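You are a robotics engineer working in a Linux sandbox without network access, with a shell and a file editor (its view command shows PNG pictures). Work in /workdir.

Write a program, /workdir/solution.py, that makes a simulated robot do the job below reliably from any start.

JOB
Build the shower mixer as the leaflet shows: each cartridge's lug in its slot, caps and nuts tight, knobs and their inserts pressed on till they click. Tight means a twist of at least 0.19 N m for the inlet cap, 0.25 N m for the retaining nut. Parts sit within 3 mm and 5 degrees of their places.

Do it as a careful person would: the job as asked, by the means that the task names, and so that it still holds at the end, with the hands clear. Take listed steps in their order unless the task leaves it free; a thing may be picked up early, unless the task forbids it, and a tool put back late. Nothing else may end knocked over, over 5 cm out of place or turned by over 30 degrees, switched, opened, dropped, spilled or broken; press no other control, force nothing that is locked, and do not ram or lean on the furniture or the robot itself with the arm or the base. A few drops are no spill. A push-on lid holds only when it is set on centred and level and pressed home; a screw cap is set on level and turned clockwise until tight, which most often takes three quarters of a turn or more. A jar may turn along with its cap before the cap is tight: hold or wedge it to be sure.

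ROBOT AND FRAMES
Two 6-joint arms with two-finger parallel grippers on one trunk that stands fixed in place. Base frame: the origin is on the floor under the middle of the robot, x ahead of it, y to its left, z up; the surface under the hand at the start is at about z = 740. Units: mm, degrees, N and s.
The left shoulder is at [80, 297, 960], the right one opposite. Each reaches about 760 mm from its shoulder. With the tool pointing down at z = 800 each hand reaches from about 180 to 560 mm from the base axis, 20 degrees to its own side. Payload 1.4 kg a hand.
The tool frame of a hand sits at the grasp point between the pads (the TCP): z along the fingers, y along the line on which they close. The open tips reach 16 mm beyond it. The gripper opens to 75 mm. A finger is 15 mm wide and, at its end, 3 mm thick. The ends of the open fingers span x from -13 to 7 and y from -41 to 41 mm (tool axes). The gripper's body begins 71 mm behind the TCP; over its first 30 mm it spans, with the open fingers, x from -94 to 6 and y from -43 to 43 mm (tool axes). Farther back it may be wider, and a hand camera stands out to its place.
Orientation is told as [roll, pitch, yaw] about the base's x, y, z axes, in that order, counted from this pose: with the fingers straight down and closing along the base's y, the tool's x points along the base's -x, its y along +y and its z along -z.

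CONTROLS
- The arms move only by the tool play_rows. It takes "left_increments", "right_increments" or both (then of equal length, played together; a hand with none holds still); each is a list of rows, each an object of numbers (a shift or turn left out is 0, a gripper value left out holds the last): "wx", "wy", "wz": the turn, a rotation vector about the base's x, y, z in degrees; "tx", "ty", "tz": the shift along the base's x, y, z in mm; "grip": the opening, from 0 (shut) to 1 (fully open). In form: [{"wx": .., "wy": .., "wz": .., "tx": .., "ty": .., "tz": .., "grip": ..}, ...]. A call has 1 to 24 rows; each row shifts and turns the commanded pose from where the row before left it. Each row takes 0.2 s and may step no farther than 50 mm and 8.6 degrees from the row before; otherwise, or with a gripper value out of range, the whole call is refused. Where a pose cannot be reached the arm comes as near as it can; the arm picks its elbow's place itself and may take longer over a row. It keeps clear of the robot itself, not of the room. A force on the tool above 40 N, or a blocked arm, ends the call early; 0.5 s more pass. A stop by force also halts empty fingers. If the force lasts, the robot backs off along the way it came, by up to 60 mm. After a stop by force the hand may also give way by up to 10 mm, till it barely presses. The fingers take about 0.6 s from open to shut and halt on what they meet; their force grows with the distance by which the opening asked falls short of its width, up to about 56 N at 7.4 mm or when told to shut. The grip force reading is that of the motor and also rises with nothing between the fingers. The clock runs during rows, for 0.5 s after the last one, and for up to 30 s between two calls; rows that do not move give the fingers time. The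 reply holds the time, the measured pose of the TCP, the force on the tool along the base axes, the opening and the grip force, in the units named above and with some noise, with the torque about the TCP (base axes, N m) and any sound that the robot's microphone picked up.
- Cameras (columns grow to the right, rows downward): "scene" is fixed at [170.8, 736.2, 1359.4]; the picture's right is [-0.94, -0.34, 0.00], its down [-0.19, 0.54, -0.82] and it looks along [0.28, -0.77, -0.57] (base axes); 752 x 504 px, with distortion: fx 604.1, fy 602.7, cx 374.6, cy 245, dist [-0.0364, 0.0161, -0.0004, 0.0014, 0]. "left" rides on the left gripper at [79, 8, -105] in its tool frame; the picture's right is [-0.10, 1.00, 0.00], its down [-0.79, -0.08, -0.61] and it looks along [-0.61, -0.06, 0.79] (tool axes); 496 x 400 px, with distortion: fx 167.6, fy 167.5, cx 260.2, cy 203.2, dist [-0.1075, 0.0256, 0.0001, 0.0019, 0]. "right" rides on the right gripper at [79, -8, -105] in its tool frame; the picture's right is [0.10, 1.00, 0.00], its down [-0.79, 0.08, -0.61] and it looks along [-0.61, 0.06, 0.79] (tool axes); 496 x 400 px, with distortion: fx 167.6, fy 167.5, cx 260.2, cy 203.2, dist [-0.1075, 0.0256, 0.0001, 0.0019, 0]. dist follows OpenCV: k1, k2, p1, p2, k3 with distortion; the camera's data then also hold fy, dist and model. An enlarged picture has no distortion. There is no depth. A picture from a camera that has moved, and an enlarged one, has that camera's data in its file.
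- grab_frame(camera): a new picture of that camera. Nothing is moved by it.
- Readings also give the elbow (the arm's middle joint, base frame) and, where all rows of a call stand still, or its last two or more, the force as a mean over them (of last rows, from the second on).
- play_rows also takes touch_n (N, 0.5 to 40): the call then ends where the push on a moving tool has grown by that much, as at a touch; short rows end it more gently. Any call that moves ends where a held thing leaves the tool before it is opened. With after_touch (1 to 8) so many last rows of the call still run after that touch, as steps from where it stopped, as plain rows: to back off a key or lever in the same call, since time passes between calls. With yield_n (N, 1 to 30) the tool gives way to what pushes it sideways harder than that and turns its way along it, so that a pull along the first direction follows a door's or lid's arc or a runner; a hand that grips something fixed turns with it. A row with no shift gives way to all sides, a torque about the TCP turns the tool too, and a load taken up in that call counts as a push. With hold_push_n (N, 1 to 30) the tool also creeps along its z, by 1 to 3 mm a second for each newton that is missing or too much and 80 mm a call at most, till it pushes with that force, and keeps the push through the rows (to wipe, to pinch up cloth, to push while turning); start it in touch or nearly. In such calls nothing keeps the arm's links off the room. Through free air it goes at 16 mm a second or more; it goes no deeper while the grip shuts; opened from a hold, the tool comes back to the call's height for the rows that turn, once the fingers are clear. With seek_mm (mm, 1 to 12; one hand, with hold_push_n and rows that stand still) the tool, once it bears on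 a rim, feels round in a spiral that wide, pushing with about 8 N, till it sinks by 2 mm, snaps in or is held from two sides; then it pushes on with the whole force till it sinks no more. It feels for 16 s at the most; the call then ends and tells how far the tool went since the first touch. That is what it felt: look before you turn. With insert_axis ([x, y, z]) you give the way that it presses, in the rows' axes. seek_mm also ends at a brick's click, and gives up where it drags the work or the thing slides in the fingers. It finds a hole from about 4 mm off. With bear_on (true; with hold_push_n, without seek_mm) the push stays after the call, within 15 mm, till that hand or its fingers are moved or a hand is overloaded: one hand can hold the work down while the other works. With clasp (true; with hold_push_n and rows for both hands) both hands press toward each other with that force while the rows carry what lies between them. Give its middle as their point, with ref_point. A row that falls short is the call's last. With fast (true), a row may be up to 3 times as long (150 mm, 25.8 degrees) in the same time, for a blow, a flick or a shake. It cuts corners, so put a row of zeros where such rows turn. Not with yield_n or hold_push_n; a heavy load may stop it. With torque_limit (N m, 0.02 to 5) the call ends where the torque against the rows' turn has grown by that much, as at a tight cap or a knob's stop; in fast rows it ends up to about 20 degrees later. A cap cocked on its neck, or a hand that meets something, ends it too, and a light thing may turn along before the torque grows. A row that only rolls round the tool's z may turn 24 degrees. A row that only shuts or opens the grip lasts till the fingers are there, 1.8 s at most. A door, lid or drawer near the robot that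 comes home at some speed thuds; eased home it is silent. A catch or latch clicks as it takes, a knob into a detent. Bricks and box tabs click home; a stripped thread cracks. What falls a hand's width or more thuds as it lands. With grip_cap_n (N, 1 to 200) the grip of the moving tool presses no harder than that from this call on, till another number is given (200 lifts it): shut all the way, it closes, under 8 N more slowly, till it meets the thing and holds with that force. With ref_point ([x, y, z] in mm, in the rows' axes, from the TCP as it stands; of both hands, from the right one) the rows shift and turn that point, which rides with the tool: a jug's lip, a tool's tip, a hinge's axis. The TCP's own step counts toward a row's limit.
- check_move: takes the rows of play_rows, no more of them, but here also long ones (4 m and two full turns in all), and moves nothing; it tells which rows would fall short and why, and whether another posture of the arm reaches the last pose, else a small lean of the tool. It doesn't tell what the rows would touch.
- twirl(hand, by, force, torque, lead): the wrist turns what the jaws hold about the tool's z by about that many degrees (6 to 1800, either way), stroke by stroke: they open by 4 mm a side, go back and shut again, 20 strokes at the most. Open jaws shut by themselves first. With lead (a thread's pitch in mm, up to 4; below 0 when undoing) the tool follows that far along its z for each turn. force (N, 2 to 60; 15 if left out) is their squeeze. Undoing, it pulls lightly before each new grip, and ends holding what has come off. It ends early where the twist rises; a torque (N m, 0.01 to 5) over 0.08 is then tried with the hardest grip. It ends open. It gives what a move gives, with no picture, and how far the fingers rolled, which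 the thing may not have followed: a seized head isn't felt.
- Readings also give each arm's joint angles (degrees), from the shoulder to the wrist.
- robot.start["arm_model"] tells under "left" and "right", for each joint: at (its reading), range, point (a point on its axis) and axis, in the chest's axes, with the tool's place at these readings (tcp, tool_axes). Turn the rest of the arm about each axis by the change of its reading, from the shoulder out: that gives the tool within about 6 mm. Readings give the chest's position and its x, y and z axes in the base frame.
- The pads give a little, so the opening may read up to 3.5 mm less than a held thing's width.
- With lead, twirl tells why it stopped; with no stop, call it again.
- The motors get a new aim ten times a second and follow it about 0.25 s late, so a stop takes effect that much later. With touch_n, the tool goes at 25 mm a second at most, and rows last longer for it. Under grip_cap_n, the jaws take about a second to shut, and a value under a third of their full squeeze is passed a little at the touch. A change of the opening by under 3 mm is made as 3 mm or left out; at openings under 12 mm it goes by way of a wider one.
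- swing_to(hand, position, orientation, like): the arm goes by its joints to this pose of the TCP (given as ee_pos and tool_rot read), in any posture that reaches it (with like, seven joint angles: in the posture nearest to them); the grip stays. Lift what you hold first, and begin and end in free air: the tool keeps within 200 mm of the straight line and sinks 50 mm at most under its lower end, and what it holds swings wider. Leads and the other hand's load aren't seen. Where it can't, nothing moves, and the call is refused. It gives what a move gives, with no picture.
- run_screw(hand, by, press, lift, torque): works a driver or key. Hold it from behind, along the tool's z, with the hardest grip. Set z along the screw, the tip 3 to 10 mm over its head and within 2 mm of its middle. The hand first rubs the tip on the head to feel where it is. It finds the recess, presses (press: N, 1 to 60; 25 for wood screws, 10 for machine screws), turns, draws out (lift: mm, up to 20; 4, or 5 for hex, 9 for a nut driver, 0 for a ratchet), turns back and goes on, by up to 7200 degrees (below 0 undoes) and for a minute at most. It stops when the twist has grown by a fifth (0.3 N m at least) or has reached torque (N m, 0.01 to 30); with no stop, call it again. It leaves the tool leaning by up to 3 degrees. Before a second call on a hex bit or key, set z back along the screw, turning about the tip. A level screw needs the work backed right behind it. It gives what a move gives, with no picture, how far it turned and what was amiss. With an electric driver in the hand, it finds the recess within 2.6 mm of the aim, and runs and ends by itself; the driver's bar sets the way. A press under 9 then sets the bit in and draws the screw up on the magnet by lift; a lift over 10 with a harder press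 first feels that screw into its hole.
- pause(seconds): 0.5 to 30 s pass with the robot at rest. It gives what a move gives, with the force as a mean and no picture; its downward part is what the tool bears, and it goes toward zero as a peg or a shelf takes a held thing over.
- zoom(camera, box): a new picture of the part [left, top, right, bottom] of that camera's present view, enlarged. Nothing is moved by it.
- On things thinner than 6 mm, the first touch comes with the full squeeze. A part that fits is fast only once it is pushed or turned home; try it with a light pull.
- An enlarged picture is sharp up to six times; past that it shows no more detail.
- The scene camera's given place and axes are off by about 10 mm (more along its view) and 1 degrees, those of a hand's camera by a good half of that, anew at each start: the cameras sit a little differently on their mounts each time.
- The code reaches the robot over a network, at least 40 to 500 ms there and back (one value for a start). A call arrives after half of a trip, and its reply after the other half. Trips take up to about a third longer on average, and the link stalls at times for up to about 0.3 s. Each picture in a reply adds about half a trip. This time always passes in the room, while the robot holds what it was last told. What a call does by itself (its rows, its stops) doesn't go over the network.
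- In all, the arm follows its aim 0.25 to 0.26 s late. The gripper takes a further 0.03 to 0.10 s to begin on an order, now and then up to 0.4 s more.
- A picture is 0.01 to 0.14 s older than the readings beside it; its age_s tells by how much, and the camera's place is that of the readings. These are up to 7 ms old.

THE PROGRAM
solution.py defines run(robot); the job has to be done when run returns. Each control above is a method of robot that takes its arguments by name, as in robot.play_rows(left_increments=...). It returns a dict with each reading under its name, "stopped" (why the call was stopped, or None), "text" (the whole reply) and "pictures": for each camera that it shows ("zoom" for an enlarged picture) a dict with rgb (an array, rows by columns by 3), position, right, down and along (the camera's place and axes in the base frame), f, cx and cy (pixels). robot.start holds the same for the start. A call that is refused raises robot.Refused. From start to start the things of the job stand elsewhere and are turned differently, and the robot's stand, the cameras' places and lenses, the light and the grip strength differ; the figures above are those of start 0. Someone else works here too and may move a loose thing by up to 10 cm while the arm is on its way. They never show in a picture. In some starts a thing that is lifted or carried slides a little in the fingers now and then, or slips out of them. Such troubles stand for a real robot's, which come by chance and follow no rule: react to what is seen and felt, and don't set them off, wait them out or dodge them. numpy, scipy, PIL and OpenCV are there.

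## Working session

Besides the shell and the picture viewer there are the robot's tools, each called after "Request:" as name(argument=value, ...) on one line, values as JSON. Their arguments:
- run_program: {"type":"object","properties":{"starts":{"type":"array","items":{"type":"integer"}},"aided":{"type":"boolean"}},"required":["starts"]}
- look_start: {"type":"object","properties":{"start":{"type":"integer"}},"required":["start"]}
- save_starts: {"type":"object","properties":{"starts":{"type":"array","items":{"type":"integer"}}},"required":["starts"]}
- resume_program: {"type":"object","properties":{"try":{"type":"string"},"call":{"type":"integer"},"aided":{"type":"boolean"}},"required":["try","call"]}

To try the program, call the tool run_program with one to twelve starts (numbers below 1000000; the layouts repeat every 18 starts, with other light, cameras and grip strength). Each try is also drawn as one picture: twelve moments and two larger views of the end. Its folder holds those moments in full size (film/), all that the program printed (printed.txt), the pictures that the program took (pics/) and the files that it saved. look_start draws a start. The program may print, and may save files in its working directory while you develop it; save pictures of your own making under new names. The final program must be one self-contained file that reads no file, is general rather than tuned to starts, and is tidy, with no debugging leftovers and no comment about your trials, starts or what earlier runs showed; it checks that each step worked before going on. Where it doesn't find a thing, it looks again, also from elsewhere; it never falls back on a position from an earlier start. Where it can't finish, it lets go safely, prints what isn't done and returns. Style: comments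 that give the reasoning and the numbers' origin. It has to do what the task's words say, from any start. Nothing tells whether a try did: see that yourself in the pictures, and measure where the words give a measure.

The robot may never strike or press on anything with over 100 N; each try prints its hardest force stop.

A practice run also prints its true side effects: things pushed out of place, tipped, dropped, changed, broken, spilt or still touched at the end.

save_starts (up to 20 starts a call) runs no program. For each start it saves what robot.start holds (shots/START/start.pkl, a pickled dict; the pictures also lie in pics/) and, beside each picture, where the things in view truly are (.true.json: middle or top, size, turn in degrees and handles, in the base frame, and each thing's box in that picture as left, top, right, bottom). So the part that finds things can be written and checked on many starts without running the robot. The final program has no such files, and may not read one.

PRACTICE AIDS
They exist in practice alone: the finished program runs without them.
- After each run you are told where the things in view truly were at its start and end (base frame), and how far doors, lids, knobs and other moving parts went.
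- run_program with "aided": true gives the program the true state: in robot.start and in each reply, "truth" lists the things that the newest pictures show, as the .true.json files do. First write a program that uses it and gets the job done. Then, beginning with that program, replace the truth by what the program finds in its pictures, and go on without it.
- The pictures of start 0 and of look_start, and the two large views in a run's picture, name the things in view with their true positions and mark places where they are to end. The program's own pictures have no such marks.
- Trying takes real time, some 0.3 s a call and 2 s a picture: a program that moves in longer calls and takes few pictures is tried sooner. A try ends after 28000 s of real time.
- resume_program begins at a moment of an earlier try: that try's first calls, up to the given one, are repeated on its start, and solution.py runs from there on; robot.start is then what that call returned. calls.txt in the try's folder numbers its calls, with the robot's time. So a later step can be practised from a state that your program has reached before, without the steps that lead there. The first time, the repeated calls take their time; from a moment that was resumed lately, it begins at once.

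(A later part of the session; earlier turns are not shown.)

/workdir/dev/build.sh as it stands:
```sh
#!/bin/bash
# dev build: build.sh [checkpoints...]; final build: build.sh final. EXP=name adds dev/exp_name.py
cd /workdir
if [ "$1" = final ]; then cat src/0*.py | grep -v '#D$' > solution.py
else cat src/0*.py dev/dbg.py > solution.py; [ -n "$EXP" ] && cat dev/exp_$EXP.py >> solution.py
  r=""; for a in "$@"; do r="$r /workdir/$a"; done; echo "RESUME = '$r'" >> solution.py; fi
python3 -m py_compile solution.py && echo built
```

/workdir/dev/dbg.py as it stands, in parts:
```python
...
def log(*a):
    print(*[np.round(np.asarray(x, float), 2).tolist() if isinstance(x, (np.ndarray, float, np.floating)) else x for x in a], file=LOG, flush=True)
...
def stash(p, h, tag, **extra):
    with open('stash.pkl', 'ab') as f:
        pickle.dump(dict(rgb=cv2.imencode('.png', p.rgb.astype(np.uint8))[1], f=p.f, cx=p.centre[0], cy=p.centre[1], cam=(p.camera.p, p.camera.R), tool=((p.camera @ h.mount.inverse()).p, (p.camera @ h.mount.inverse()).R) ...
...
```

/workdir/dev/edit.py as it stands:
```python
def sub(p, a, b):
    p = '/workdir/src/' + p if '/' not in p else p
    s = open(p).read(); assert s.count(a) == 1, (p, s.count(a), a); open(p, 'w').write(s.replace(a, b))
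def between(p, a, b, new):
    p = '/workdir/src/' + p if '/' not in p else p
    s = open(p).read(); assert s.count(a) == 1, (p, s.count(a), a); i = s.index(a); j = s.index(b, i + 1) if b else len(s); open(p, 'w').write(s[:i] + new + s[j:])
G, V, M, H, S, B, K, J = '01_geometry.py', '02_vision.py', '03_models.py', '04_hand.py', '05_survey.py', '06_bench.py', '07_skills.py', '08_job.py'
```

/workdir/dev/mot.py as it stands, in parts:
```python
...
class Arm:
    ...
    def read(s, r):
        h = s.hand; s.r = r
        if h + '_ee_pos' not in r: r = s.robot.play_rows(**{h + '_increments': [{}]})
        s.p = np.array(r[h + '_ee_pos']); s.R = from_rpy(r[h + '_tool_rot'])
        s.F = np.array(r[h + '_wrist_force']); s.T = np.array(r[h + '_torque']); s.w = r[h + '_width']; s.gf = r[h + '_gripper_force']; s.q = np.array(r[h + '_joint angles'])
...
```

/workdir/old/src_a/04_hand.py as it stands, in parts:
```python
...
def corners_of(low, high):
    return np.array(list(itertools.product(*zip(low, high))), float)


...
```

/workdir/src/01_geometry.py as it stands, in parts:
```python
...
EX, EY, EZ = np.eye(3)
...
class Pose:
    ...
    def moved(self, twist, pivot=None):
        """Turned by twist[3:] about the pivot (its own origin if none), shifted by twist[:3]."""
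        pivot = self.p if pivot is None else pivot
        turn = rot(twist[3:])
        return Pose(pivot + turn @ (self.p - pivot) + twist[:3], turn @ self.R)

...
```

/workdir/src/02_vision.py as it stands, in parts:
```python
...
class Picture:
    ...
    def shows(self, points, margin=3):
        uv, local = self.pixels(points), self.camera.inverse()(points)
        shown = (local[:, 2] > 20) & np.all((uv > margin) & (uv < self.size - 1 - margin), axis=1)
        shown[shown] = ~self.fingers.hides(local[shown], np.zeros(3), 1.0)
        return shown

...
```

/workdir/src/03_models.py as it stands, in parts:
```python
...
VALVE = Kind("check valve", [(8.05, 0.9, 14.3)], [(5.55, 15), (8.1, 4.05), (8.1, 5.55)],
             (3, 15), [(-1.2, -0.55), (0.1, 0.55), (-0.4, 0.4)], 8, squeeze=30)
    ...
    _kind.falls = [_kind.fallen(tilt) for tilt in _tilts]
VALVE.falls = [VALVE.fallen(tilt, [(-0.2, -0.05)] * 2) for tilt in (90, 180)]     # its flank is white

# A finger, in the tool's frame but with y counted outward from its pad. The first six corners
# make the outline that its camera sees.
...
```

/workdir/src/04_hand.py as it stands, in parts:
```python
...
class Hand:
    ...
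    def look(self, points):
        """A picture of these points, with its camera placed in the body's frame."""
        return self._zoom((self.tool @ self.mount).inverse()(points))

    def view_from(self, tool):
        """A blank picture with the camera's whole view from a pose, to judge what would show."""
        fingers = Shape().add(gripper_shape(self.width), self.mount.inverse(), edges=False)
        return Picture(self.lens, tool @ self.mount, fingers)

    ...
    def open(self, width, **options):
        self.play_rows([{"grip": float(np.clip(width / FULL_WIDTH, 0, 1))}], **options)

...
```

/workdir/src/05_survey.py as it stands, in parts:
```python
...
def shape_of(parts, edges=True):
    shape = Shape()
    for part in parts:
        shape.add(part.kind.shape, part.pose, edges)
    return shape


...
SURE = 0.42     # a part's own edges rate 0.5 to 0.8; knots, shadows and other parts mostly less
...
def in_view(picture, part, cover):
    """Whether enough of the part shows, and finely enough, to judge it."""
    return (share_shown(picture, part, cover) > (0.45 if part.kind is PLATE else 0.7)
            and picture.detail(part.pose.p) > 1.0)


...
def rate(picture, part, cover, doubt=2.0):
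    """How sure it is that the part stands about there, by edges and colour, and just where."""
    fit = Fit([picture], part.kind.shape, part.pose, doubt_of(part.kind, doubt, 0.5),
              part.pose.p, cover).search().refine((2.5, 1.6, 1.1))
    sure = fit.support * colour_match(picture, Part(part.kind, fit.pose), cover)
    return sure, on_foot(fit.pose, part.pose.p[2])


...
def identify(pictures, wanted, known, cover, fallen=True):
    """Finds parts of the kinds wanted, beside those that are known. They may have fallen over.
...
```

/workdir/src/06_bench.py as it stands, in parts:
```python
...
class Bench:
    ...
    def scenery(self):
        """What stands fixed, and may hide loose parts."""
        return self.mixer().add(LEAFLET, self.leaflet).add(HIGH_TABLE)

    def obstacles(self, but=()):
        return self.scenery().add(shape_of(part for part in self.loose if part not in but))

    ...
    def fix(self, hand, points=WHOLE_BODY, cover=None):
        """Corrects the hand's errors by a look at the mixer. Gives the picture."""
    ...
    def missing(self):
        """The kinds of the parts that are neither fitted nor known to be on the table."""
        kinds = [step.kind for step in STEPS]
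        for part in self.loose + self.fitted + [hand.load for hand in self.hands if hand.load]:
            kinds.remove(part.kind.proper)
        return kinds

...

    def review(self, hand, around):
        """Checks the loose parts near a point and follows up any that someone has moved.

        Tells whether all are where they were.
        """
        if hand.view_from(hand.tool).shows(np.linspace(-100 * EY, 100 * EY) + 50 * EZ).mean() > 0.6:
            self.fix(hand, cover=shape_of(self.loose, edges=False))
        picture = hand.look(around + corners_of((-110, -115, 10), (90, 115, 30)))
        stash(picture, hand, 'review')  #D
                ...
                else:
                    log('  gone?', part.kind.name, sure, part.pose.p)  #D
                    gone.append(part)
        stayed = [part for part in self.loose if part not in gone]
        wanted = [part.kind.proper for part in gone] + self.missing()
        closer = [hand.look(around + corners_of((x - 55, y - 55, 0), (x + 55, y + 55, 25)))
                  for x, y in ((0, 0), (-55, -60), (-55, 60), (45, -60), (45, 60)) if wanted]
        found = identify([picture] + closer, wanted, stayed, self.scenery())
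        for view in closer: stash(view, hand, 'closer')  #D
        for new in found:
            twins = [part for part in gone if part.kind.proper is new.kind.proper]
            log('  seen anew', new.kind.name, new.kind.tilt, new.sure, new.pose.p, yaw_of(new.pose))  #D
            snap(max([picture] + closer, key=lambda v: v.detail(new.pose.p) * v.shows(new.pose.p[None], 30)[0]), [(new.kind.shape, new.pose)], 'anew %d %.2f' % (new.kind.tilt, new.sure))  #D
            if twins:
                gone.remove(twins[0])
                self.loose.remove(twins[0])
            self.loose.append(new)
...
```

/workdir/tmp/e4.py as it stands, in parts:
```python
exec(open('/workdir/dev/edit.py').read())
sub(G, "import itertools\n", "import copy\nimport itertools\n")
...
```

```bash
cd /workdir; cat > tmp/e.py <<'EOF'
exec(open('/workdir/dev/edit.py').read())
between(B, "    def review(self, hand, around):", "        for view in closer: stash(", '''    def has_stayed(self, picture, part):
        """Whether a loose part is still about where it was. None if this picture cannot tell."""
        cover = self.obstacles([part])
        if not in_view(picture, part, cover):
            return None
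        sure, pose = rate(picture, part, cover, 4)
        if sure <= SURE - 0.08: log('  gone?', part.kind.name, sure, part.pose.p)  #D
        if sure > SURE - 0.08:
            part.pose = pose
            return True
        return False

    def review(self, hand, around):
        """Checks the loose parts near a point and follows up any that someone has moved.

        Tells whether all are where they were.
        """
        if hand.view_from(hand.tool).shows(np.linspace(-100 * EY, 100 * EY) + 50 * EZ).mean() > 0.6:
            self.fix(hand, cover=shape_of(self.loose, edges=False))
        picture = hand.look(around + corners_of((-110, -115, 10), (90, 115, 30)))
        stash(picture, hand, 'review')  #D
        gone = [part for part in self.loose if self.has_stayed(picture, part) is False]
        if not gone and not self.missing():
            return True
        # The small parts are told apart only in finer pictures.
        closer = [hand.look(around + corners_of((x - 55, y - 55, 0), (x + 55, y + 55, 25)))
                  for x, y in ((0, 0), (-55, -60), (-55, 60), (45, -60), (45, 60))]
        gone = [part for part in gone if not any(self.has_stayed(view, part) for view in closer)]
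        stayed = [part for part in self.loose if part not in gone]
        wanted = [part.kind.proper for part in gone] + self.missing()
        found = identify([picture] + closer, wanted, stayed, self.scenery())
''')
sub(M, '''for tilt in (90, 180)]     # its flank is white
''', '''for tilt in (90, 180)]     # its flank is white
VALVE.falls[1].patch = VALVE.patch      # only the colour of its top tells which way up it is
''')
EOF
python3 tmp/e.py; dev/build.sh; cat dev/dbg.py | head -120; cat src/04_hand.py
```

```text
built


# ---- development hooks (never part of the final program)
import pickle, time, sys, types
LOG = open('log.txt', 'w'); T0 = time.process_time(); RESUME = STOP = None
class G: robot = None; shots = 0; miss = False; stash = 0
def log(*a):
    print(*[np.round(np.asarray(x, float), 2).tolist() if isinstance(x, (np.ndarray, float, np.floating)) else x for x in a], file=LOG, flush=True)
class Spy:
    def __init__(s, robot): s.robot, s.start, s.n, s.last, s.t, s.Refused = robot, robot.start, 0, [], 0, robot.Refused
    def __getattr__(s, name):
        def call(**k):
            s.n += 1; r = getattr(s.robot, name)(**k); s.t = r.get('time_s', s.t)
            if name == 'play_rows':
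                fr, names = sys._getframe(2), []
                while fr and len(names) < 7: names.append(fr.f_code.co_name); fr = fr.f_back
                with open('trace.pkl', 'ab') as f: pickle.dump((s.n, names, k, {a: v for a, v in r.items() if a not in ('pictures', 'truth', 'text')}), f)
            if r.get('truth'): s.last = r['truth']
            odd = [l for l in r.get('text', '').split('\n') if 'heard' in l or 'short' in l or 'slid' in l or 'left the' in l or 'leant' in l]
            if odd: log('   TEXT', s.n, ' '.join(odd)[:250])
            return r
        return call
def spy(robot): G.robot = Spy(robot); return G.robot
def truth(step):
    c = [t for t in G.robot.last if t['name'] in step.kind.name]
    return 'T ' + ' '.join('%s/%s/%s' % ([int(t['centre'][0]), int(t['centre'][1]), t['foot_top_z'][0] - 740], t['yaw'], t['tilt']) for t in c if t['foot_top_z'][0] > 745 or t['tilt'] > 3)
def peek(hand, step):
    G.robot.zoom(camera=hand.side, box=[150, 120, 370, 300]); return truth(step)
def give_up(job, step, part):
    log('GIVE UP', step.kind.name, truth(step))
    if sum(p.kind.proper is step.kind for p in job.loose + job.fitted) >= sum(s.kind is step.kind for s in STEPS): job.loose.remove(next(p for p in job.loose if p.kind.proper is step.kind))
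    job.unfinished = []; job.fitted.append(part or Part(step.kind, Pose(step.at(step.seat))))
def pick_ck(robot):
    def gap(path):
        d = pickle.load(open(path, 'rb')); return sum(np.linalg.norm(h['reading'][1] - robot.start[h['side'] + '_ee_pos']) for h in d['hands'])
    return min(RESUME.split(), key=gap)
def snap(pic, shapes, name):
    im = cv2.convertScaleAbs(np.ascontiguousarray(pic.rgb[:, :, ::-1]), alpha=1.3)
    for sh, pose in shapes:
        pts = pose(sh.edges(pose.inverse()(pic.camera.p), 1.5)[0])
        for u in pic.pixels(pts[pic.shows(pts)]): cv2.circle(im, (int(u[0] * 16), int(u[1] * 16)), 8, (255, 255, 0), -1, cv2.LINE_AA, 4)
    G.shots += 1; im = cv2.rotate(im, cv2.ROTATE_180); cv2.putText(im, '%d %s' % (G.shots, name), (4, 22), 0, .8, (0, 255, 0), 2, cv2.LINE_AA)
    cv2.imwrite('s%03d.jpg' % G.shots, im); log('    [s%d]' % G.shots)
def stash(p, h, tag, **extra):
    with open('stash.pkl', 'ab') as f:
        pickle.dump(dict(rgb=cv2.imencode('.png', p.rgb.astype(np.uint8))[1], f=p.f, cx=p.centre[0], cy=p.centre[1], cam=(p.camera.p, p.camera.R), tool=((p.camera @ h.mount.inverse()).p, (p.camera @ h.mount.inverse()).R), side=h.side, tag=tag, w=h.width, wood=p.wood, all=G.robot.last, **extra), f)
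def _pack(v):
    if isinstance(v, Pose): return ('@pose', v.p, v.R)
    if isinstance(v, Part): return ('@part', v.kind.name, v.pose.p, v.pose.R, v.kind.tilt)
    if isinstance(v, list): return [_pack(x) for x in v]
    return v
def _unpack(v):
    if isinstance(v, tuple) and isinstance(v[0], str):
        return Pose(*v[1:]) if v[0] == '@pose' else Part(next(k for s in STEPS for k in [s.kind] + s.kind.falls if k.name == v[1] and k.tilt == (v[4:] or (0,))[0]), Pose(*v[2:4]))
    return [_unpack(x) for x in v] if isinstance(v, list) else v
def checkpoint(job):
    k = len(job.fitted)
    pickle.dump(dict(n=G.robot.n, hands=[{a: _pack(v) for a, v in h.__dict__.items() if a != 'robot' and a != 'reply'} for h in job.hands], loose=_pack(job.loose), fitted=_pack(job.fitted), leaflet=_pack(job.leaflet), busy=job.busy and job.busy.side), open('ck%d.pkl' % k, 'wb'))
    if k == STOP: raise RuntimeError('dev stop')
    log('=== STEP', k, STEPS[k].kind.name, 'call', G.robot.n, 'time', G.robot.t, 'cpu', time.process_time() - T0)
def restore(path, robot=None):
    d = pickle.load(open(path, 'rb')); job = Job.__new__(Job); job.hands = []
    for st in d['hands']:
        h = Hand.__new__(Hand); h.__dict__.update({k: _unpack(v) for k, v in st.items()}); h.robot = robot; h.clicked = False; h.stand, h.errors[18:] = h.stand.moved(h.errors[18:], np.zeros(3)), 0; job.hands.append(h)
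    job.unfinished, job.leaflet = [], _unpack(d.get('leaflet', Pose(110 * EX)))
    job.loose, job.fitted = _unpack(d['loose']), _unpack(d['fitted']); job.busy = next((h for h in job.hands if h.side == d['busy']), None)
    if robot: robot.n = d['n']
    return job
_do = Job.do
def _guarded(self, step):
    try: _do(self, step)
    except Exception:
        import traceback; log('CRASH', traceback.format_exc()[-700:]); G.crashes = getattr(G, 'crashes', 0) + 1
        if G.crashes > 3: raise
        with suppress(Exception): self.recover()
        give_up(self, step, None)
Job.do = _guarded
def dev_run(robot):
    robot = spy(robot)
    try:
        if robot.start['time_s'] > 5: restore(pick_ck(robot), robot).carry_on()
        else: Job(robot).build()
        log('ALL DONE', G.robot.n, G.robot.t)
    except Exception:
        import traceback; log('END', traceback.format_exc())
# ---------------------------------------------------------------------------------------------
# A hand: what its readings truly mean, and how to get it somewhere.
# ---------------------------------------------------------------------------------------------

FULL_WIDTH, FINGERTIP = 75.0, 16 * EZ
ROW_SHIFT, ROW_TURN, CALL_ROWS = 45.0, 8.0, 24      # a little inside play_rows' limits
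ROW_KEYS = ("tx", "ty", "tz", "wx", "wy", "wz")
# Turned faster than this a row, a joint swings on for seconds, by far more than it reads.
JOINT_STEP = 5.0
# How far each joint trails its command through friction, in degrees.
JOINT_LAG = np.array([0.18, 0.9, 0.65, 0.45, 0.33, 0.3])
# The joints' stiffness in N m a degree (80 and 10 N m a radian), from their give under load.
STIFFNESS = np.radians([80, 80, 80, 10, 10, 10])
# The play in the joints, in degrees, and over how much joint travel it changes.
SLACK, SLACK_MEMORY = np.array([0.15, 0.2, 0.2, 0.3, 0.35, 0.35]), 15.0


class Trouble(Exception):
    """A step did not go as it should."""


class Hopeless(Exception):
    """Nothing is left to try."""


def camera_of(picture):
    axes = np.array([picture["right"], picture["down"], picture["along"]]).T
    return Pose(picture["position"], Rotation.from_matrix(axes).as_matrix())


class Hand:
    """One arm with its gripper and camera.

    The readings are off by centimetres and degrees, so a Kalman filter learns their errors from
    every look at something known: an offset, a sag under gravity and a slack for each joint,
    and where the robot stands in the body's frame. `tool` and all goals are in that frame.
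    """

    def __init__(self, robot, side):
        self.robot, self.side = robot, side
        self.outward = 1 if side == "left" else -1
        self.lens, self.wood = robot.start["pictures"][side], np.zeros(3)
        self._read(robot.start)
        self.command = self.reading
        self.load, self.held = None, None       # the part in the fingers, and its pose in the tool
        self.taken = None                       # the tool's axes when it took that part
        self.clicked = False                    # whether a click was heard since this was cleared
        self.given_mount = self.mount = self.reading.inverse() @ camera_of(self.lens)
        ranges = np.array(robot.start["arm_model"][side]["range"])[[0, 1, 3, 4, 5, 6]]
        self.limits = ranges - 90.0 * (np.arange(6) == 4)[:, None]
        self.stand = Pose((0, 0, -740))     # the base frame in the body's frame
        self.errors = np.zeros(24)
        self.slack_at = self.angles
        self.doubt = self.first_doubt()

    def first_doubt(self):
        """The joints may be off by degrees, but together leave the fingertips within millimetres."""
        information = np.diag(1 / np.r_[[3.0] * 6, [0.6] * 6, SLACK, 25, 25, 3, 0.4, 0.4, 4] ** 2)
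        for p, yaw, lean in (((350, 300, 950), 0, 0), ((550, 100, 800), -30, 30)):
            pose = Pose(p * np.array([1, self.outward, 1]), tool_axes(self.outward * yaw, lean))
            q = arm_angles(self.side, pose)
            slopes = np.array([self.true_tool(q, e / 100).p - self.true_tool(q).p
                               for e in np.eye(24)[:12]]) * 100
            information[:12, :12] += slopes @ slopes.T / 7.0 ** 2
        return np.linalg.inv(information)

    def _read(self, reply):
        side = self.side
        turn = Rotation.from_euler("xyz", reply[side + "_tool_rot"], degrees=True).as_matrix()
        self.reading = Pose(reply[side + "_ee_pos"], turn @ TOOL_DOWN)
        self.width = reply[side + "_width"]
        self.force = np.array(reply[side + "_wrist_force"])
        self.torque = np.array(reply[side + "_torque"])

    def _call(self, control, **arguments):
        try:
            reply = getattr(self.robot, control)(**arguments)
        except self.robot.Refused as refusal:
            self.command = self.reading
            raise Trouble(f"the robot refused a call ({refusal})") from refusal
        self.clicked |= bool(re.search("heard.*(snap|click)", reply["text"]))
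        return reply

    @property
    def angles(self):
        return arm_angles(self.side, self.reading)

    @property
    def lag(self):
        """How far each joint's command is ahead of its reading."""
        return arm_angles(self.side, self.command) - self.angles

    # From readings to the truth and back.

    def _slack_kept(self, q):
        return np.exp(-np.abs(q - self.slack_at).max() / SLACK_MEMORY)

    def true_tool(self, q, errors=None):
        offset, sag, slack, stand = (self.errors if errors is None else errors).reshape(4, 6)
        points, axes, tool = arm_chain(self.side, q)
        # Rough weights in N (upper arm, forearm, wrist, hand) and how many joints carry each.
        loads = [((points[1] + points[2]) / 2, 10, 2), ((points[2] + points[3]) / 2, 10, 3),
                 (points[3], 4, 4), (points[4], 4, 5), (points[4] + 70 * tool.R[:, 2], 7, 6)]
        torque = np.zeros(6)
        for centre, weight, joints in loads:
            arm, axis = (centre - points[:joints]) / 1000, axes[:joints]
            torque[:joints] += weight * (arm[:, 0] * axis[:, 1] - arm[:, 1] * axis[:, 0])
        tool = arm_chain(self.side, q + offset + sag * torque + slack * self._slack_kept(q))[2]
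        return (self.stand @ tool).moved(stand, np.zeros(3))

    @property
    def tool(self):
        return self.true_tool(self.angles)

    def angles_for(self, goal):
        """The joint readings at which the tool truly is at the goal."""
        to_base = self.stand.inverse()
        reading = wanted = to_base @ goal
        for _ in range(3):
            q = arm_angles(self.side, reading)
            reading = arm_chain(self.side, q)[2] @ (to_base @ self.true_tool(q)).inverse() @ wanted
        return arm_angles(self.side, reading)

    def reaches(self, q, bend=24.0):
        """Whether the joints have room to correct there. A straighter elbow is hard to steer."""
        return (q[2] > ELBOW_STRAIGHT + bend
                and np.all((q > self.limits[:, 0] + 5) & (q < self.limits[:, 1] - 5)))

    def inward(self, point):
        """The level direction from a point toward the arm's foot."""
        return unit((self.stand(FOOT[self.side]) - point) * (1, 1, 0))

    def heading(self, point):
        """The tool's yaw at which it reaches straight out to a point."""
        x, y, _ = -self.inward(point)
        return np.degrees(np.arctan2(y, x))

    def within_reach(self, pose):
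        """The pose, drawn toward the arm's foot as far as is needed to reach it."""
        for _ in range(100):
            if self.angles_for(pose)[2] > ELBOW_STRAIGHT + 22:
                break
            pose = pose.shifted(4 * self.inward(pose.p))
        return pose

    def carrying(self, foot, yaw):
        """The tool's pose at which what it holds stands upright there."""
        return upright(foot, yaw) @ self.held.inverse()

    @property
    def load_pose(self):
        return self.tool @ self.held

    # Looking.

    def _zoom(self, local):
        """An enlarged picture that just holds these points, given in the camera's frame."""
        lens = self.lens
        flat = local[:, :2] / np.maximum(local[:, 2], 0.5 * np.abs(local[:, :2]).max(1))[:, None]
        r2 = (flat * flat).sum(1, keepdims=True)
        uv = lens["f"] * flat * (1 + lens["dist"][0] * r2 + lens["dist"][1] * r2 * r2)
        uv += (lens["cx"], lens["cy"])
        size = np.array(lens["rgb"].shape[1::-1])
        half = size / 2 * np.clip((np.ptp(uv, axis=0) / size).max(), 1 / 6, 1)
        middle = np.clip((uv.min(0) + uv.max(0)) / 2, half, size - half)
        box = [int(round(v)) for v in np.r_[middle - half, middle + half]]
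        data = self._call("zoom", camera=self.side, box=box)["pictures"]["zoom"]
        self.reading = camera_of(data) @ self.given_mount.inverse()
        fingers = Shape().add(gripper_shape(self.width), self.mount.inverse(), edges=False)
        return Picture(data, self.tool @ self.mount, fingers, self.wood)

    def look(self, points):
        """A picture of these points, with its camera placed in the body's frame."""
        return self._zoom((self.tool @ self.mount).inverse()(points))

    def view_from(self, tool):
        """A blank picture with the camera's whole view from a pose, to judge what would show."""
        fingers = Shape().add(gripper_shape(self.width), self.mount.inverse(), edges=False)
        return Picture(self.lens, tool @ self.mount, fingers)

    def find_camera(self):
        """Finds how the camera sits on the gripper, from the outline of the fingers."""
        self.mount, covariance = self.given_mount, spread_of(7, 0.7)
        for width, reach in ((FULL_WIDTH, 62), (24.0, 34)):
            self.open(width)
            tips = corners_of((-10, -reach, -5), (20, reach, 30))
            picture = self._zoom(self.mount.inverse()(tips))
            picture.camera, picture.fingers = self.mount, Shape()
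            fit = Fit([picture], gripper_shape(self.width), Pose(), covariance, self.mount.p)
            fit.search(5 if width == FULL_WIDTH else 1).refine((8, 5, 3, 2, 1.2))
            self.mount = fit.pose.inverse() @ self.mount
            covariance = np.linalg.inv(fit.prior + fit.information) + spread_of(0.3, 0.1)
        self.open(FULL_WIDTH)
        log('camera', fit.support, self.given_mount.twist_to(self.mount))  #D
        return fit.support

    def sight(self, picture, shape, pose, pivot, own=0.0, tries=1, cover=None):
        """Fits a shape to a picture taken from where the hand is.

        `own` is the covariance of the shape's pose about the pivot; the camera's is added to it.
        """
        q = self.angles
        kept = np.ones(24)
        kept[12:18] = self._slack_kept(q)
        self.errors, self.doubt = self.errors * kept, self.doubt * np.outer(kept, kept)
        self.doubt[12:18, 12:18] += np.diag(SLACK ** 2 * (1 - kept[12:18] ** 2))
        self.slack_at = q
        # An error of the hand shows as the opposite twist of what it sees.
        tool, at = self.true_tool(q), Pose(pivot)
        slopes = 100 * np.array([at.twist_to(tool @ self.true_tool(q, self.errors + e / 100).inverse() @ at)
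                                 for e in np.eye(24)]).T
        # Blur and highlights make a shape look turned, the more so from afar.
        distance = np.linalg.norm(at.p - picture.camera.p)
        covariance = slopes @ self.doubt @ slopes.T + own + spread_of(distance / 700, distance / 600)
        fit = Fit([picture], shape, pose, covariance, at.p, cover)
        fit.gain = self.doubt @ slopes.T @ fit.prior
        return fit.search(tries).refine((7, 4, 2.5, 1.6, 1.1) if tries > 1 else (4, 2.5, 1.6, 1.1))

    def learn(self, fit):
        """Takes over the share of a fit's twist that is the hand's error. Gives the shape's pose."""
        before = self.tool
        left = np.linalg.inv(fit.prior + fit.information)
        self.errors = self.errors + fit.gain @ fit.twist
        self.stand, self.errors[18:] = self.stand.moved(self.errors[18:], np.zeros(3)), 0
        self.doubt = self.doubt - fit.gain @ (fit.covariance - left) @ fit.gain.T
        change = self.tool @ before.inverse()
        for picture in fit.pictures:
            picture.camera = change @ picture.camera
        return change @ fit.pose

    # Moving.

    def play(self, commands=(), rest=0, **options):
        """Plays commanded base-frame poses, then rows that stand still. Gives why it stopped."""
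        rows = []
        for command in commands:
            twist = self.command.twist_to(command)
            count = int(max(np.linalg.norm(twist[:3]) / ROW_SHIFT,
                            np.linalg.norm(twist[3:]) / ROW_TURN)) + 1
            rows += [dict(zip(ROW_KEYS, map(float, twist / count)))] * count
            self.command = command
        return self.play_rows(rows + [{}] * rest, **options)

    def play_rows(self, rows, **options):
        for first in range(0, len(rows), CALL_ROWS):
            self.reply = self._call(
                "play_rows", **{self.side + "_increments": rows[first:first + CALL_ROWS]}, **options)
            self._read(self.reply)
            if self.reply["stopped"]:
                log('  STOP', self.side, self.reply["stopped"], self.force, self.torque)  #D
                self.command = self.reading
                return self.reply["stopped"]
        return None

    def play_angles(self, path, rest=0, **options):
        return self.play([arm_chain(self.side, q)[2] for q in path], rest, **options)

    def take_up_sag(self, lag):
        """In free air: counts what lies between reading and command, beyond this lag, as sag.

        Rows are increments, so shifting the command that is kept here cancels the sag.
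        """
        self.command = arm_chain(self.side, self.angles + lag)[2]

    def open(self, width, **options):
        self.play_rows([{"grip": float(np.clip(width / FULL_WIDTH, 0, 1))}], **options)

    def shut(self, kind):
        """Grips. The pads give a little, so the opening reads up to 3.5 mm less than the part."""
        self.play_rows([{"grip": 0.0}], grip_cap_n=kind.squeeze)
        return -5 < self.width - kind.width < 3

    def route(self, goals):
        """The tool's poses on a way through the goals that sweeps round the arm's foot."""
        foot = self.stand(FOOT[self.side])
        poses, here = [], self.tool
        for goal in goals:
            a, b = here.p - foot, goal.p - foot
            sweep = wrap(np.degrees(np.arctan2(b[1], b[0]) - np.arctan2(a[1], a[0])))
            twist = here.twist_to(goal.moved(np.r_[0, 0, 0, 0, 0, -sweep], foot))
            whole = here.twist_to(goal)
            count = int(max(np.linalg.norm(whole[:3]) / 38, np.linalg.norm(whole[3:]) / 7)) + 1
            if np.linalg.norm(twist[3:]) > 60:      # the shortest turn might pass the wrist's limits
                path = np.linspace(self.angles_for(here), self.angles_for(goal), count + 1)
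                poses += [self.true_tool(q) for q in path[1:]]
            else:
                poses += [here.moved(share * twist).moved(np.r_[0, 0, 0, 0, 0, share * sweep], foot)
                          for share in np.arange(1, count + 1) / count]
            here = goal
        return poses

    def go(self, *goals):
        """Moves through free air, to within about a centimetre."""
        corners, path = [self.angles] + [self.angles_for(pose) for pose in self.route(goals)], []
        for a, b in zip(corners, corners[1:]):
            path += list(np.linspace(a, b, int(np.abs(b - a).max() / JOINT_STEP) + 2)[1:])
        lag = np.zeros(6)
        for change in np.diff([corners[0], *path], axis=0):
            lag = np.clip(lag + change, -JOINT_LAG, JOINT_LAG)
        if self.play_angles(path, rest=2):
            raise Trouble(f"the {self.side} arm was stopped on its way")
        self.take_up_sag(lag)

    def rates(self, tip):
        """How a point of the tool moves for a degree of each joint."""
        q = self.angles
        return 10 * np.array([self.true_tool(q + e / 10)(tip) - self.true_tool(q)(tip) for e in np.eye(6)])

    def inch(self, change):
        """Turns joints by small angles in free air, rather too little than too far.

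        A joint first has to cross its friction; one that has stuck is wound up further. The
        others are unwound, or the jerk would shake them loose.
        """
        q, lag, way = self.angles, self.lag, np.sign(change)
        ahead = np.where(way, way * np.maximum(way * lag, 0.8 * JOINT_LAG) + 0.85 * change, 0.3 * lag)
        rows = int(np.abs(ahead - lag).max() / 2) + 2
        stopped = self.play_angles(q + np.linspace(lag, ahead, rows)[1:], rest=1)
        if stopped or np.linalg.norm(self.force) > 15:      # friction alone reads up to 5 N
            self.command = self.reading
            raise Trouble(f"something is in the way of the {self.side} hand")
        moved = (self.angles - q) * way > 0.4
        self.take_up_sag(np.where(moved, (self.lag + way * JOINT_LAG) / 2, self.lag))

    def steer(self, goal, within=(0.8, 0.8, 1.2), tip=FINGERTIP, line=EZ):
        """Corrects by the readings till a point of the tool lies on a line through its goal.

        `within` are the errors allowed along the arm's reach, across it and in height. The big
        joints slip in jerks of a millimetre or two, so the last of the error is left to the
        wrist, at the cost of a degree of tilt.
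        """
        inward, line = self.inward(goal(tip)), line / line[2]
        for tries in range(20):
            within = np.array(within) * (1.1 if tries > 5 else 1)
            miss, rates = goal(tip) - self.tool(tip), self.rates(tip)
            askew = np.linalg.norm(self.tool.twist_to(goal)[3:])
            off = np.abs(np.linalg.solve(np.c_[inward, np.cross(EZ, inward), line], miss)) > within
            if not off.any() and askew < 2:
                log('   steered', tries, miss, askew)  #D
                return
            pitch, swing, left = np.linalg.solve(np.c_[rates[3], rates[4], line], miss)
            wrist = np.array([0, 0, 0, pitch * off[0], swing * off[1], 0])
            if off[:2].any() and abs(left if off[0] else miss[2]) < within[2] \
                    and np.abs(wrist).max() < 1 and askew < 1.8:
                self.inch(wrist)
            elif askew < 1.2:
                arm = np.linalg.solve(rates[:3].T, miss)
                self.inch(np.r_[arm * (np.abs(arm) * np.linalg.norm(rates[:3], axis=1) > 0.9), 0, 0, 0])
            else:
                self.inch(self.angles_for(goal) - self.angles)
        log('   UNSTEERED', miss, askew)  #D
        if np.linalg.norm(goal(tip) - self.tool(tip)) > 8:
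            raise Trouble(f"the {self.side} arm does not get where it is sent")

    def sweep(self, tip, down, path):
        """Lowers a point of the tool, then drags it about with a push of a few newtons.

        The shoulder alone lowers it, so on an arc that friction cannot bend. The wrist, which is
        soft and gives way where it is held, carries it along the path: (outward, aside, down).
        """
        rates, inward = self.rates(tip), self.inward(self.tool(tip))
        start = self.angles + 0.3 * self.lag
        start[1] = self.angles[1] + JOINT_LAG[1]
        lowered = start + np.eye(6)[1] * down / -rates[1][2]
        dragged = np.tile(lowered, (len(path), 1))
        dragged[:, [1, 3, 4]] += np.linalg.solve(
            rates[[1, 3, 4]].T, np.c_[-inward, np.cross(inward, EZ), -EZ] @ np.transpose(path)).T
        self.play_angles([*np.linspace(start, lowered, int(down / 2.5) + 2), *dragged], rest=1)

    def follow(self, poses, **options):
        """Moves through close poses, each joint's command running ahead by its lag."""
        path = np.array([self.angles_for(pose) for pose in poses])
        ways = np.diff(path, axis=0) * min(len(path) - 1, 5)
        return self.play_angles(path[1:] + JOINT_LAG * np.clip(ways / 0.2, -1, 1), **options)

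    def slide(self, goal, step=4.0, **options):
        """Moves straight and slowly."""
        here = self.tool
        twist = here.twist_to(goal)
        count = int(max(np.linalg.norm(twist[:3]) / step, np.linalg.norm(twist[3:]) / 7)) + 1
        return self.follow([here.moved(twist * k / count) for k in range(count + 1)], **options)

    def push(self, poses, force, point):
        """Presses straight down at a point while the tool passes through the poses.

        A command far below would slide the soft arm sideways. Instead each joint is wound up by
        just the torque that this force and its friction ask of it. The force is taken off again within the call,
        since an arm that ends a call short of its command counts as blocked.
        """
        rise, fall = np.linspace(0, force, 7)[1:], np.linspace(force, 0, 5)[1:]
        poses = [poses[0]] * len(rise) + list(poses) + [poses[-1]] * len(fall)
        forces = np.r_[rise, [force] * (len(poses) - len(rise) - len(fall)), fall]
        path = []
        for pose, newtons in zip(poses, forces):
            q = self.angles_for(pose)
            points, axes, tool = arm_chain(self.side, q)
            to_base = tool @ pose.inverse()
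            moments = np.cross((to_base(point) - points) / 1000, -newtons * to_base.R[:, 2])
            windup = (axes * moments).sum(1) / STIFFNESS
            path.append(q + windup + np.clip(windup, -JOINT_LAG, JOINT_LAG))
        return self.play_angles(path, rest=1)
```

Request:
run_program(starts=[24,26,28,29,30,31,32])

```text
start 24: the program ran to its end; ended at 1954 s after 1204 calls; force stops 0; side effects: none; picture: runs/069_start24/film.png
truly, at the start (base frame, mm): check valve middle [419.0, -130.0, 748.0], turned 81.0 degrees; inlet filter middle [287.0, -150.0, 747.0], turned 173.0 degrees; check valve middle [261.0, 92.0, 748.0], turned 108.0 degrees; inlet filter middle [539.0, 319.0, 747.0], turned -154.0 degrees; thermostatic cartridge middle [453.0, 311.0, 780.0], turned 60.0 degrees; trim sleeve middle [321.0, 190.0, 761.0], turned -178.0 degrees; diverter cartridge middle [584.0, 211.0, 774.0], turned 4.0 degrees; trim sleeve middle [343.0, -182.0, 761.0], turned 97.0 degrees; temperature stop ring middle [310.0, 118.0, 745.0], turned -141.0 degrees; face plate middle [400.0, 90.0, 744.0], turned -90.0 degrees; inlet cap middle [325.0, 40.0, 750.0], turned 8.0 degrees; inlet cap middle [445.0, -184.0, 750.0], turned 4.0 degrees; retaining nut middle [367.0, 375.0, 746.0], turned 116.0 degrees; temperature knob middle [473.0, 375.0, 756.0], turned -109.0 degrees; knob insert middle [346.0, 308.0, 748.0], turned -3.0 degrees; retaining nut middle [320.0, -55.0, 746.0], turned 27.0 degrees
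truly, at the end (base frame, mm): check valve middle [520.0, -4.0, 774.0], turned 75.0 degrees; inlet filter middle [519.0, -4.0, 788.0], turned -170.0 degrees; check valve middle [520.0, 184.0, 774.0], turned 159.0 degrees; trim sleeve middle [520.0, 126.0, 809.0], turned -165.0 degrees; diverter cartridge middle [518.0, 53.0, 812.0], turned -88.0 degrees; trim sleeve middle [520.0, 52.0, 809.0], turned 119.0 degrees; temperature stop ring middle [519.0, 128.0, 816.0], turned -126.0 degrees; face plate middle [520.0, 88.0, 818.0], turned -91.0 degrees; inlet cap middle [520.0, 184.0, 799.0], turned 45.0 degrees; inlet cap middle [520.0, -4.0, 799.0], turned 23.0 degrees; retaining nut middle [520.0, 127.0, 804.0], turned 75.0 degrees; temperature knob middle [520.0, 127.0, 847.0], turned -161.0 degrees; knob insert middle [520.0, 127.0, 864.0], turned -26.0 degrees; retaining nut middle [520.0, 53.0, 804.0], turned 52.0 degrees; flow knob middle [519.0, 53.0, 844.0], turned 16.0 degrees; knob insert middle [519.0, 53.0, 858.0], turned -162.0 degrees

start 26: the program ran to its end; ended at 2322 s after 1322 calls; force stops 0; side effects: none; picture: runs/069_start26/film.png
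truly, at the start (base frame, mm): check valve middle [443.0, 126.0, 748.0], turned 4.0 degrees; inlet filter middle [334.0, -180.0, 747.0], turned -99.0 degrees; check valve middle [282.0, 54.0, 748.0], turned 67.0 degrees; inlet filter middle [524.0, 216.0, 747.0], turned -73.0 degrees; thermostatic cartridge middle [585.0, 14.0, 780.0], turned 175.0 degrees; trim sleeve middle [256.0, 238.0, 761.0], turned 160.0 degrees; diverter cartridge middle [580.0, -159.0, 774.0], turned 145.0 degrees; trim sleeve middle [465.0, -127.0, 761.0], turned -65.0 degrees; temperature stop ring middle [322.0, 192.0, 745.0], turned 51.0 degrees; face plate middle [363.0, -6.0, 744.0], turned -101.0 degrees; inlet cap middle [275.0, -12.0, 750.0], turned -142.0 degrees; inlet cap middle [378.0, -243.0, 750.0], turned -60.0 degrees; retaining nut middle [604.0, 287.0, 746.0], turned -179.0 degrees; temperature knob middle [403.0, 268.0, 756.0], turned 108.0 degrees; knob insert middle [395.0, 144.0, 748.0], turned 99.0 degrees; retaining nut middle [394.0, -165.0, 746.0], turned -2.0 degrees
truly, at the end (base frame, mm): check valve middle [520.0, 135.0, 774.0], turned 9.0 degrees; inlet filter middle [521.0, -54.0, 788.0], turned -100.0 degrees; check valve middle [520.0, -54.0, 774.0], turned 36.0 degrees; inlet filter middle [520.0, 134.0, 788.0], turned -71.0 degrees; trim sleeve middle [521.0, 77.0, 809.0], turned 127.0 degrees; diverter cartridge middle [518.0, 3.0, 812.0], turned -92.0 degrees; trim sleeve middle [521.0, 3.0, 809.0], turned -56.0 degrees; temperature stop ring middle [519.0, 77.0, 816.0], turned 63.0 degrees; face plate middle [522.0, 39.0, 818.0], turned -90.0 degrees; inlet cap middle [520.0, 134.0, 799.0], turned -98.0 degrees; inlet cap middle [520.0,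 -54.0, 799.0], turned -42.0 degrees; retaining nut middle [520.0, 77.0, 804.0], turned 155.0 degrees; temperature knob middle [519.0, 77.0, 847.0], turned 86.0 degrees; knob insert middle [519.0, 77.0, 864.0], turned 99.0 degrees; retaining nut middle [520.0, 3.0, 804.0], turned -2.0 degrees; flow knob middle [519.0, 3.0, 844.0], turned 118.0 degrees

start 28: the program ran to its end; ended at 2395 s after 1536 calls; force stops 0; side effects: none; picture: runs/069_start28/film.png
truly, at the start (base frame, mm): check valve middle [603.0, 71.0, 748.0], turned -84.0 degrees; inlet filter middle [458.0, -248.0, 747.0], turned 79.0 degrees; check valve middle [384.0, 110.0, 748.0], turned -155.0 degrees; inlet filter middle [426.0, 129.0, 747.0], turned -130.0 degrees; thermostatic cartridge middle [527.0, 89.0, 780.0], turned 82.0 degrees; trim sleeve middle [596.0, 133.0, 761.0], turned -68.0 degrees; diverter cartridge middle [555.0, -313.0, 774.0], turned 147.0 degrees; trim sleeve middle [463.0, -390.0, 761.0], turned 78.0 degrees; temperature stop ring middle [350.0, -77.0, 745.0], turned -91.0 degrees; face plate middle [452.0, -85.0, 744.0], turned -93.0 degrees; inlet cap middle [343.0, -169.0, 750.0], turned 14.0 degrees; inlet cap middle [383.0, -413.0, 750.0], turned 116.0 degrees; retaining nut middle [374.0, 55.0, 746.0], turned 10.0 degrees; temperature knob middle [371.0, 175.0, 756.0], turned 55.0 degrees; knob insert middle [515.0, 167.0, 748.0], turned -65.0 degrees; retaining nut middle [606.0, -450.0, 746.0], turned 148.0 degrees
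truly, at the end (base frame, mm): check valve middle [570.0, -204.0, 774.0], turned -106.0 degrees; inlet filter middle [570.0, -204.0, 789.0], turned 96.0 degrees; check valve middle [570.0, -16.0, 774.0], turned -176.0 degrees; inlet filter middle [570.0, -16.0, 788.0], turned -147.0 degrees; thermostatic cartridge middle [568.0, -73.0, 806.0], turned -89.0 degrees; trim sleeve middle [571.0, -73.0, 809.0], turned -91.0 degrees; diverter cartridge middle [568.0, -147.0, 812.0], turned -90.0 degrees; trim sleeve middle [571.0, -147.0, 809.0], turned 107.0 degrees; temperature stop ring middle [570.0, -73.0, 816.0], turned -104.0 degrees; face plate middle [571.0, -110.0, 818.0], turned -91.0 degrees; inlet cap middle [570.0, -16.0, 799.0], turned 19.0 degrees; inlet cap middle [570.0, -204.0, 799.0], turned 131.0 degrees; retaining nut middle [570.0, -73.0, 804.0], turned -14.0 degrees; temperature knob middle [569.0, -73.0, 847.0], turned 23.0 degrees; knob insert middle [569.0, -73.0, 864.0], turned -87.0 degrees; retaining nut middle [570.0, -147.0, 804.0], turned 160.0 degrees

start 29: the program ran to its end; ended at 1865 s after 1164 calls; force stops 0; side effects: none; picture: runs/069_start29/film.png
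truly, at the start (base frame, mm): check valve middle [352.0, -131.0, 748.0], turned -144.0 degrees; inlet filter middle [325.0, 230.0, 747.0], turned -57.0 degrees; check valve middle [539.0, 242.0, 748.0], turned 154.0 degrees; inlet filter middle [368.0, -227.0, 747.0], turned -9.0 degrees; thermostatic cartridge middle [429.0, 295.0, 780.0], turned -151.0 degrees; trim sleeve middle [500.0, 316.0, 761.0], turned 103.0 degrees; diverter cartridge middle [607.0, -182.0, 774.0], turned 57.0 degrees; trim sleeve middle [511.0, -150.0, 761.0], turned 89.0 degrees; temperature stop ring middle [284.0, 232.0, 745.0], turned 15.0 degrees; face plate middle [400.0, 28.0, 744.0], turned -90.0 degrees; inlet cap middle [504.0, -209.0, 750.0], turned 99.0 degrees; inlet cap middle [422.0, -216.0, 750.0], turned 123.0 degrees; retaining nut middle [484.0, 223.0, 746.0], turned -103.0 degrees; temperature knob middle [399.0, 207.0, 756.0], turned 75.0 degrees; knob insert middle [352.0, 286.0, 748.0], turned 69.0 degrees; retaining nut middle [320.0, 110.0, 746.0], turned -148.0 degrees
truly, at the end (base frame, mm): check valve middle [520.0, -53.0, 774.0], turned -141.0 degrees; inlet filter middle [519.0, 134.0, 788.0], turned -73.0 degrees; check valve middle [520.0, 134.0, 774.0], turned 123.0 degrees; inlet filter middle [520.0, -54.0, 788.0], turned -8.0 degrees; thermostatic cartridge middle [518.0, 77.0, 806.0], turned -91.0 degrees; trim sleeve middle [521.0, 77.0, 809.0], turned 65.0 degrees; diverter cartridge middle [519.0, 3.0, 812.0], turned -89.0 degrees; trim sleeve middle [520.0, 3.0, 809.0], turned 104.0 degrees; temperature stop ring middle [519.0, 78.0, 816.0], turned -14.0 degrees; face plate middle [521.0, 40.0, 818.0], turned -90.0 degrees; inlet cap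 middle [520.0, 134.0, 799.0], turned 119.0 degrees; inlet cap middle [520.0, -54.0, 799.0], turned 139.0 degrees; retaining nut middle [520.0, 77.0, 804.0], turned -121.0 degrees; temperature knob middle [520.0, 77.0, 847.0], turned 64.0 degrees; knob insert middle [520.0, 77.0, 864.0], turned 47.0 degrees; retaining nut middle [520.0, 3.0, 804.0], turned -176.0 degrees

start 30: the program ran to its end; ended at 2799 s after 1691 calls; force stops 0; side effects: none; picture: runs/069_start30/film.png
truly, at the start (base frame, mm): check valve middle [463.0, -14.0, 748.0], turned 18.0 degrees; inlet filter middle [518.0, -445.0, 747.0], turned 167.0 degrees; check valve middle [379.0, -33.0, 748.0], turned -57.0 degrees; inlet filter middle [457.0, -331.0, 747.0], turned -37.0 degrees; thermostatic cartridge middle [370.0, -132.0, 780.0], turned -162.0 degrees; trim sleeve middle [582.0, 68.0, 761.0], turned -73.0 degrees; diverter cartridge middle [670.0, -420.0, 774.0], turned 111.0 degrees; trim sleeve middle [310.0, -439.0, 761.0], turned 123.0 degrees; temperature stop ring middle [701.0, 124.0, 745.0], turned -76.0 degrees; face plate middle [450.0, -160.0, 744.0], turned -90.0 degrees; inlet cap middle [371.0, -324.0, 750.0], turned -147.0 degrees; inlet cap middle [310.0, -31.0, 750.0], turned 101.0 degrees; retaining nut middle [501.0, 136.0, 746.0], turned -79.0 degrees; temperature knob middle [449.0, 56.0, 756.0], turned -49.0 degrees; knob insert middle [510.0, -76.0, 748.0], turned 12.0 degrees; retaining nut middle [512.0, -364.0, 746.0], turned -13.0 degrees
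truly, at the end (base frame, mm): check valve middle [570.0, -66.0, 774.0], turned 9.0 degrees; inlet filter middle [570.0, -255.0, 788.0], turned -174.0 degrees; check valve middle [570.0, -254.0, 774.0], turned -93.0 degrees; inlet filter middle [570.0, -66.0, 788.0], turned -9.0 degrees; thermostatic cartridge middle [568.0, -123.0, 806.0], turned -91.0 degrees; trim sleeve middle [570.0, -123.0, 809.0], turned -119.0 degrees; diverter cartridge middle [568.0, -197.0, 812.0], turned -92.0 degrees; trim sleeve middle [570.0, -197.0, 809.0], turned 175.0 degrees; temperature stop ring middle [701.0, 124.0, 745.0], turned -76.0 degrees; face plate middle [571.0, -159.0, 818.0], turned -90.0 degrees; inlet cap middle [570.0, -254.0, 799.0], turned -142.0 degrees; inlet cap middle [570.0, -66.0, 799.0], turned 81.0 degrees; retaining nut middle [570.0, -123.0, 804.0], turned -107.0 degrees; temperature knob middle [570.0, -123.0, 847.0], turned -74.0 degrees; knob insert middle [510.0, -76.0, 748.0], turned 12.0 degrees; retaining nut middle [570.0, -197.0, 804.0], turned 9.0 degrees

start 31: the program ran to its end; ended at 2298 s after 1339 calls; force stops 0; side effects: none; picture: runs/069_start31/film.png
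truly, at the start (base frame, mm): check valve middle [332.0, -16.0, 748.0], turned 89.0 degrees; inlet filter middle [567.0, 209.0, 747.0], turned -12.0 degrees; check valve middle [471.0, -86.0, 748.0], turned -136.0 degrees; inlet filter middle [394.0, -156.0, 747.0], turned -35.0 degrees; thermostatic cartridge middle [451.0, 326.0, 780.0], turned 75.0 degrees; trim sleeve middle [625.0, 258.0, 761.0], turned 179.0 degrees; diverter cartridge middle [351.0, -213.0, 774.0], turned 59.0 degrees; trim sleeve middle [595.0, -151.0, 761.0], turned -153.0 degrees; temperature stop ring middle [428.0, 259.0, 745.0], turned 95.0 degrees; face plate middle [443.0, 89.0, 744.0], turned -95.0 degrees; inlet cap middle [343.0, 112.0, 750.0], turned -46.0 degrees; inlet cap middle [360.0, -59.0, 750.0], turned -162.0 degrees; retaining nut middle [359.0, 242.0, 746.0], turned 111.0 degrees; temperature knob middle [701.0, 313.0, 756.0], turned -47.0 degrees; knob insert middle [548.0, 296.0, 748.0], turned 120.0 degrees; retaining nut middle [637.0, -2.0, 746.0], turned 65.0 degrees
truly, at the end (base frame, mm): check valve middle [570.0, 134.0, 774.0], turned 121.0 degrees; check valve middle [570.0, -54.0, 774.0], turned -145.0 degrees; inlet filter middle [570.0, -53.0, 788.0], turned -37.0 degrees; thermostatic cartridge middle [568.0, 77.0, 806.0], turned -90.0 degrees; trim sleeve middle [571.0, 77.0, 809.0], turned 158.0 degrees; diverter cartridge middle [568.0, 3.0, 812.0], turned -91.0 degrees; trim sleeve middle [571.0, 3.0, 809.0], turned -137.0 degrees; temperature stop ring middle [569.0, 78.0, 816.0], turned 77.0 degrees; face plate middle [572.0, 40.0, 818.0], turned -91.0 degrees; inlet cap middle [570.0, 134.0, 799.0], turned -13.0 degrees; inlet cap middle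 [570.0, -54.0, 799.0], turned -176.0 degrees; retaining nut middle [570.0, 77.0, 804.0], turned 97.0 degrees; temperature knob middle [570.0, 77.0, 847.0], turned -82.0 degrees; knob insert middle [570.0, 77.0, 864.0], turned 96.0 degrees; flow knob middle [569.0, 3.0, 844.0], turned -29.0 degrees; knob insert middle [569.0, 3.0, 858.0], turned 61.0 degrees

start 32: the program ran to its end; ended at 2764 s after 1612 calls; force stops 0; side effects: none; picture: runs/069_start32/film.png
truly, at the start (base frame, mm): check valve middle [312.0, 80.0, 748.0], turned -77.0 degrees; inlet filter middle [422.0, -354.0, 747.0], turned -109.0 degrees; check valve middle [324.0, -40.0, 748.0], turned -64.0 degrees; inlet filter middle [319.0, 18.0, 747.0], turned 93.0 degrees; thermostatic cartridge middle [297.0, 222.0, 780.0], turned -127.0 degrees; trim sleeve middle [496.0, 127.0, 761.0], turned -134.0 degrees; diverter cartridge middle [419.0, -299.0, 774.0], turned 151.0 degrees; trim sleeve middle [530.0, -255.0, 761.0], turned -96.0 degrees; temperature stop ring middle [658.0, 214.0, 745.0], turned 74.0 degrees; face plate middle [402.0, -58.0, 744.0], turned -93.0 degrees; inlet cap middle [323.0, -131.0, 750.0], turned -33.0 degrees; inlet cap middle [296.0, -211.0, 750.0], turned 100.0 degrees; retaining nut middle [395.0, 173.0, 746.0], turned 159.0 degrees; temperature knob middle [469.0, 210.0, 756.0], turned -63.0 degrees; knob insert middle [316.0, 170.0, 748.0], turned 167.0 degrees; retaining nut middle [564.0, -338.0, 746.0], turned 148.0 degrees
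truly, at the end (base frame, mm): check valve middle [520.0, 34.0, 774.0], turned -67.0 degrees; inlet filter middle [520.0, -154.0, 789.0], turned -84.0 degrees; check valve middle [520.0, -154.0, 774.0], turned -97.0 degrees; inlet filter middle [519.0, 34.0, 788.0], turned 80.0 degrees; thermostatic cartridge middle [519.0, -23.0, 806.0], turned -91.0 degrees; trim sleeve middle [521.0, -23.0, 809.0], turned -149.0 degrees; diverter cartridge middle [518.0, -97.0, 812.0], turned -90.0 degrees; trim sleeve middle [521.0, -97.0, 809.0], turned -76.0 degrees; temperature stop ring middle [520.0, -23.0, 816.0], turned 23.0 degrees; face plate middle [521.0, -59.0, 818.0], turned -91.0 degrees; inlet cap middle [520.0, 34.0, 799.0], turned 3.0 degrees; inlet cap middle [520.0, -154.0, 799.0], turned 63.0 degrees; retaining nut middle [520.0, -23.0, 804.0], turned 142.0 degrees; temperature knob middle [520.0, -23.0, 847.0], turned -76.0 degrees; knob insert middle [520.0, -23.0, 864.0], turned 136.0 degrees; retaining nut middle [520.0, -97.0, 804.0], turned 174.0 degrees
```

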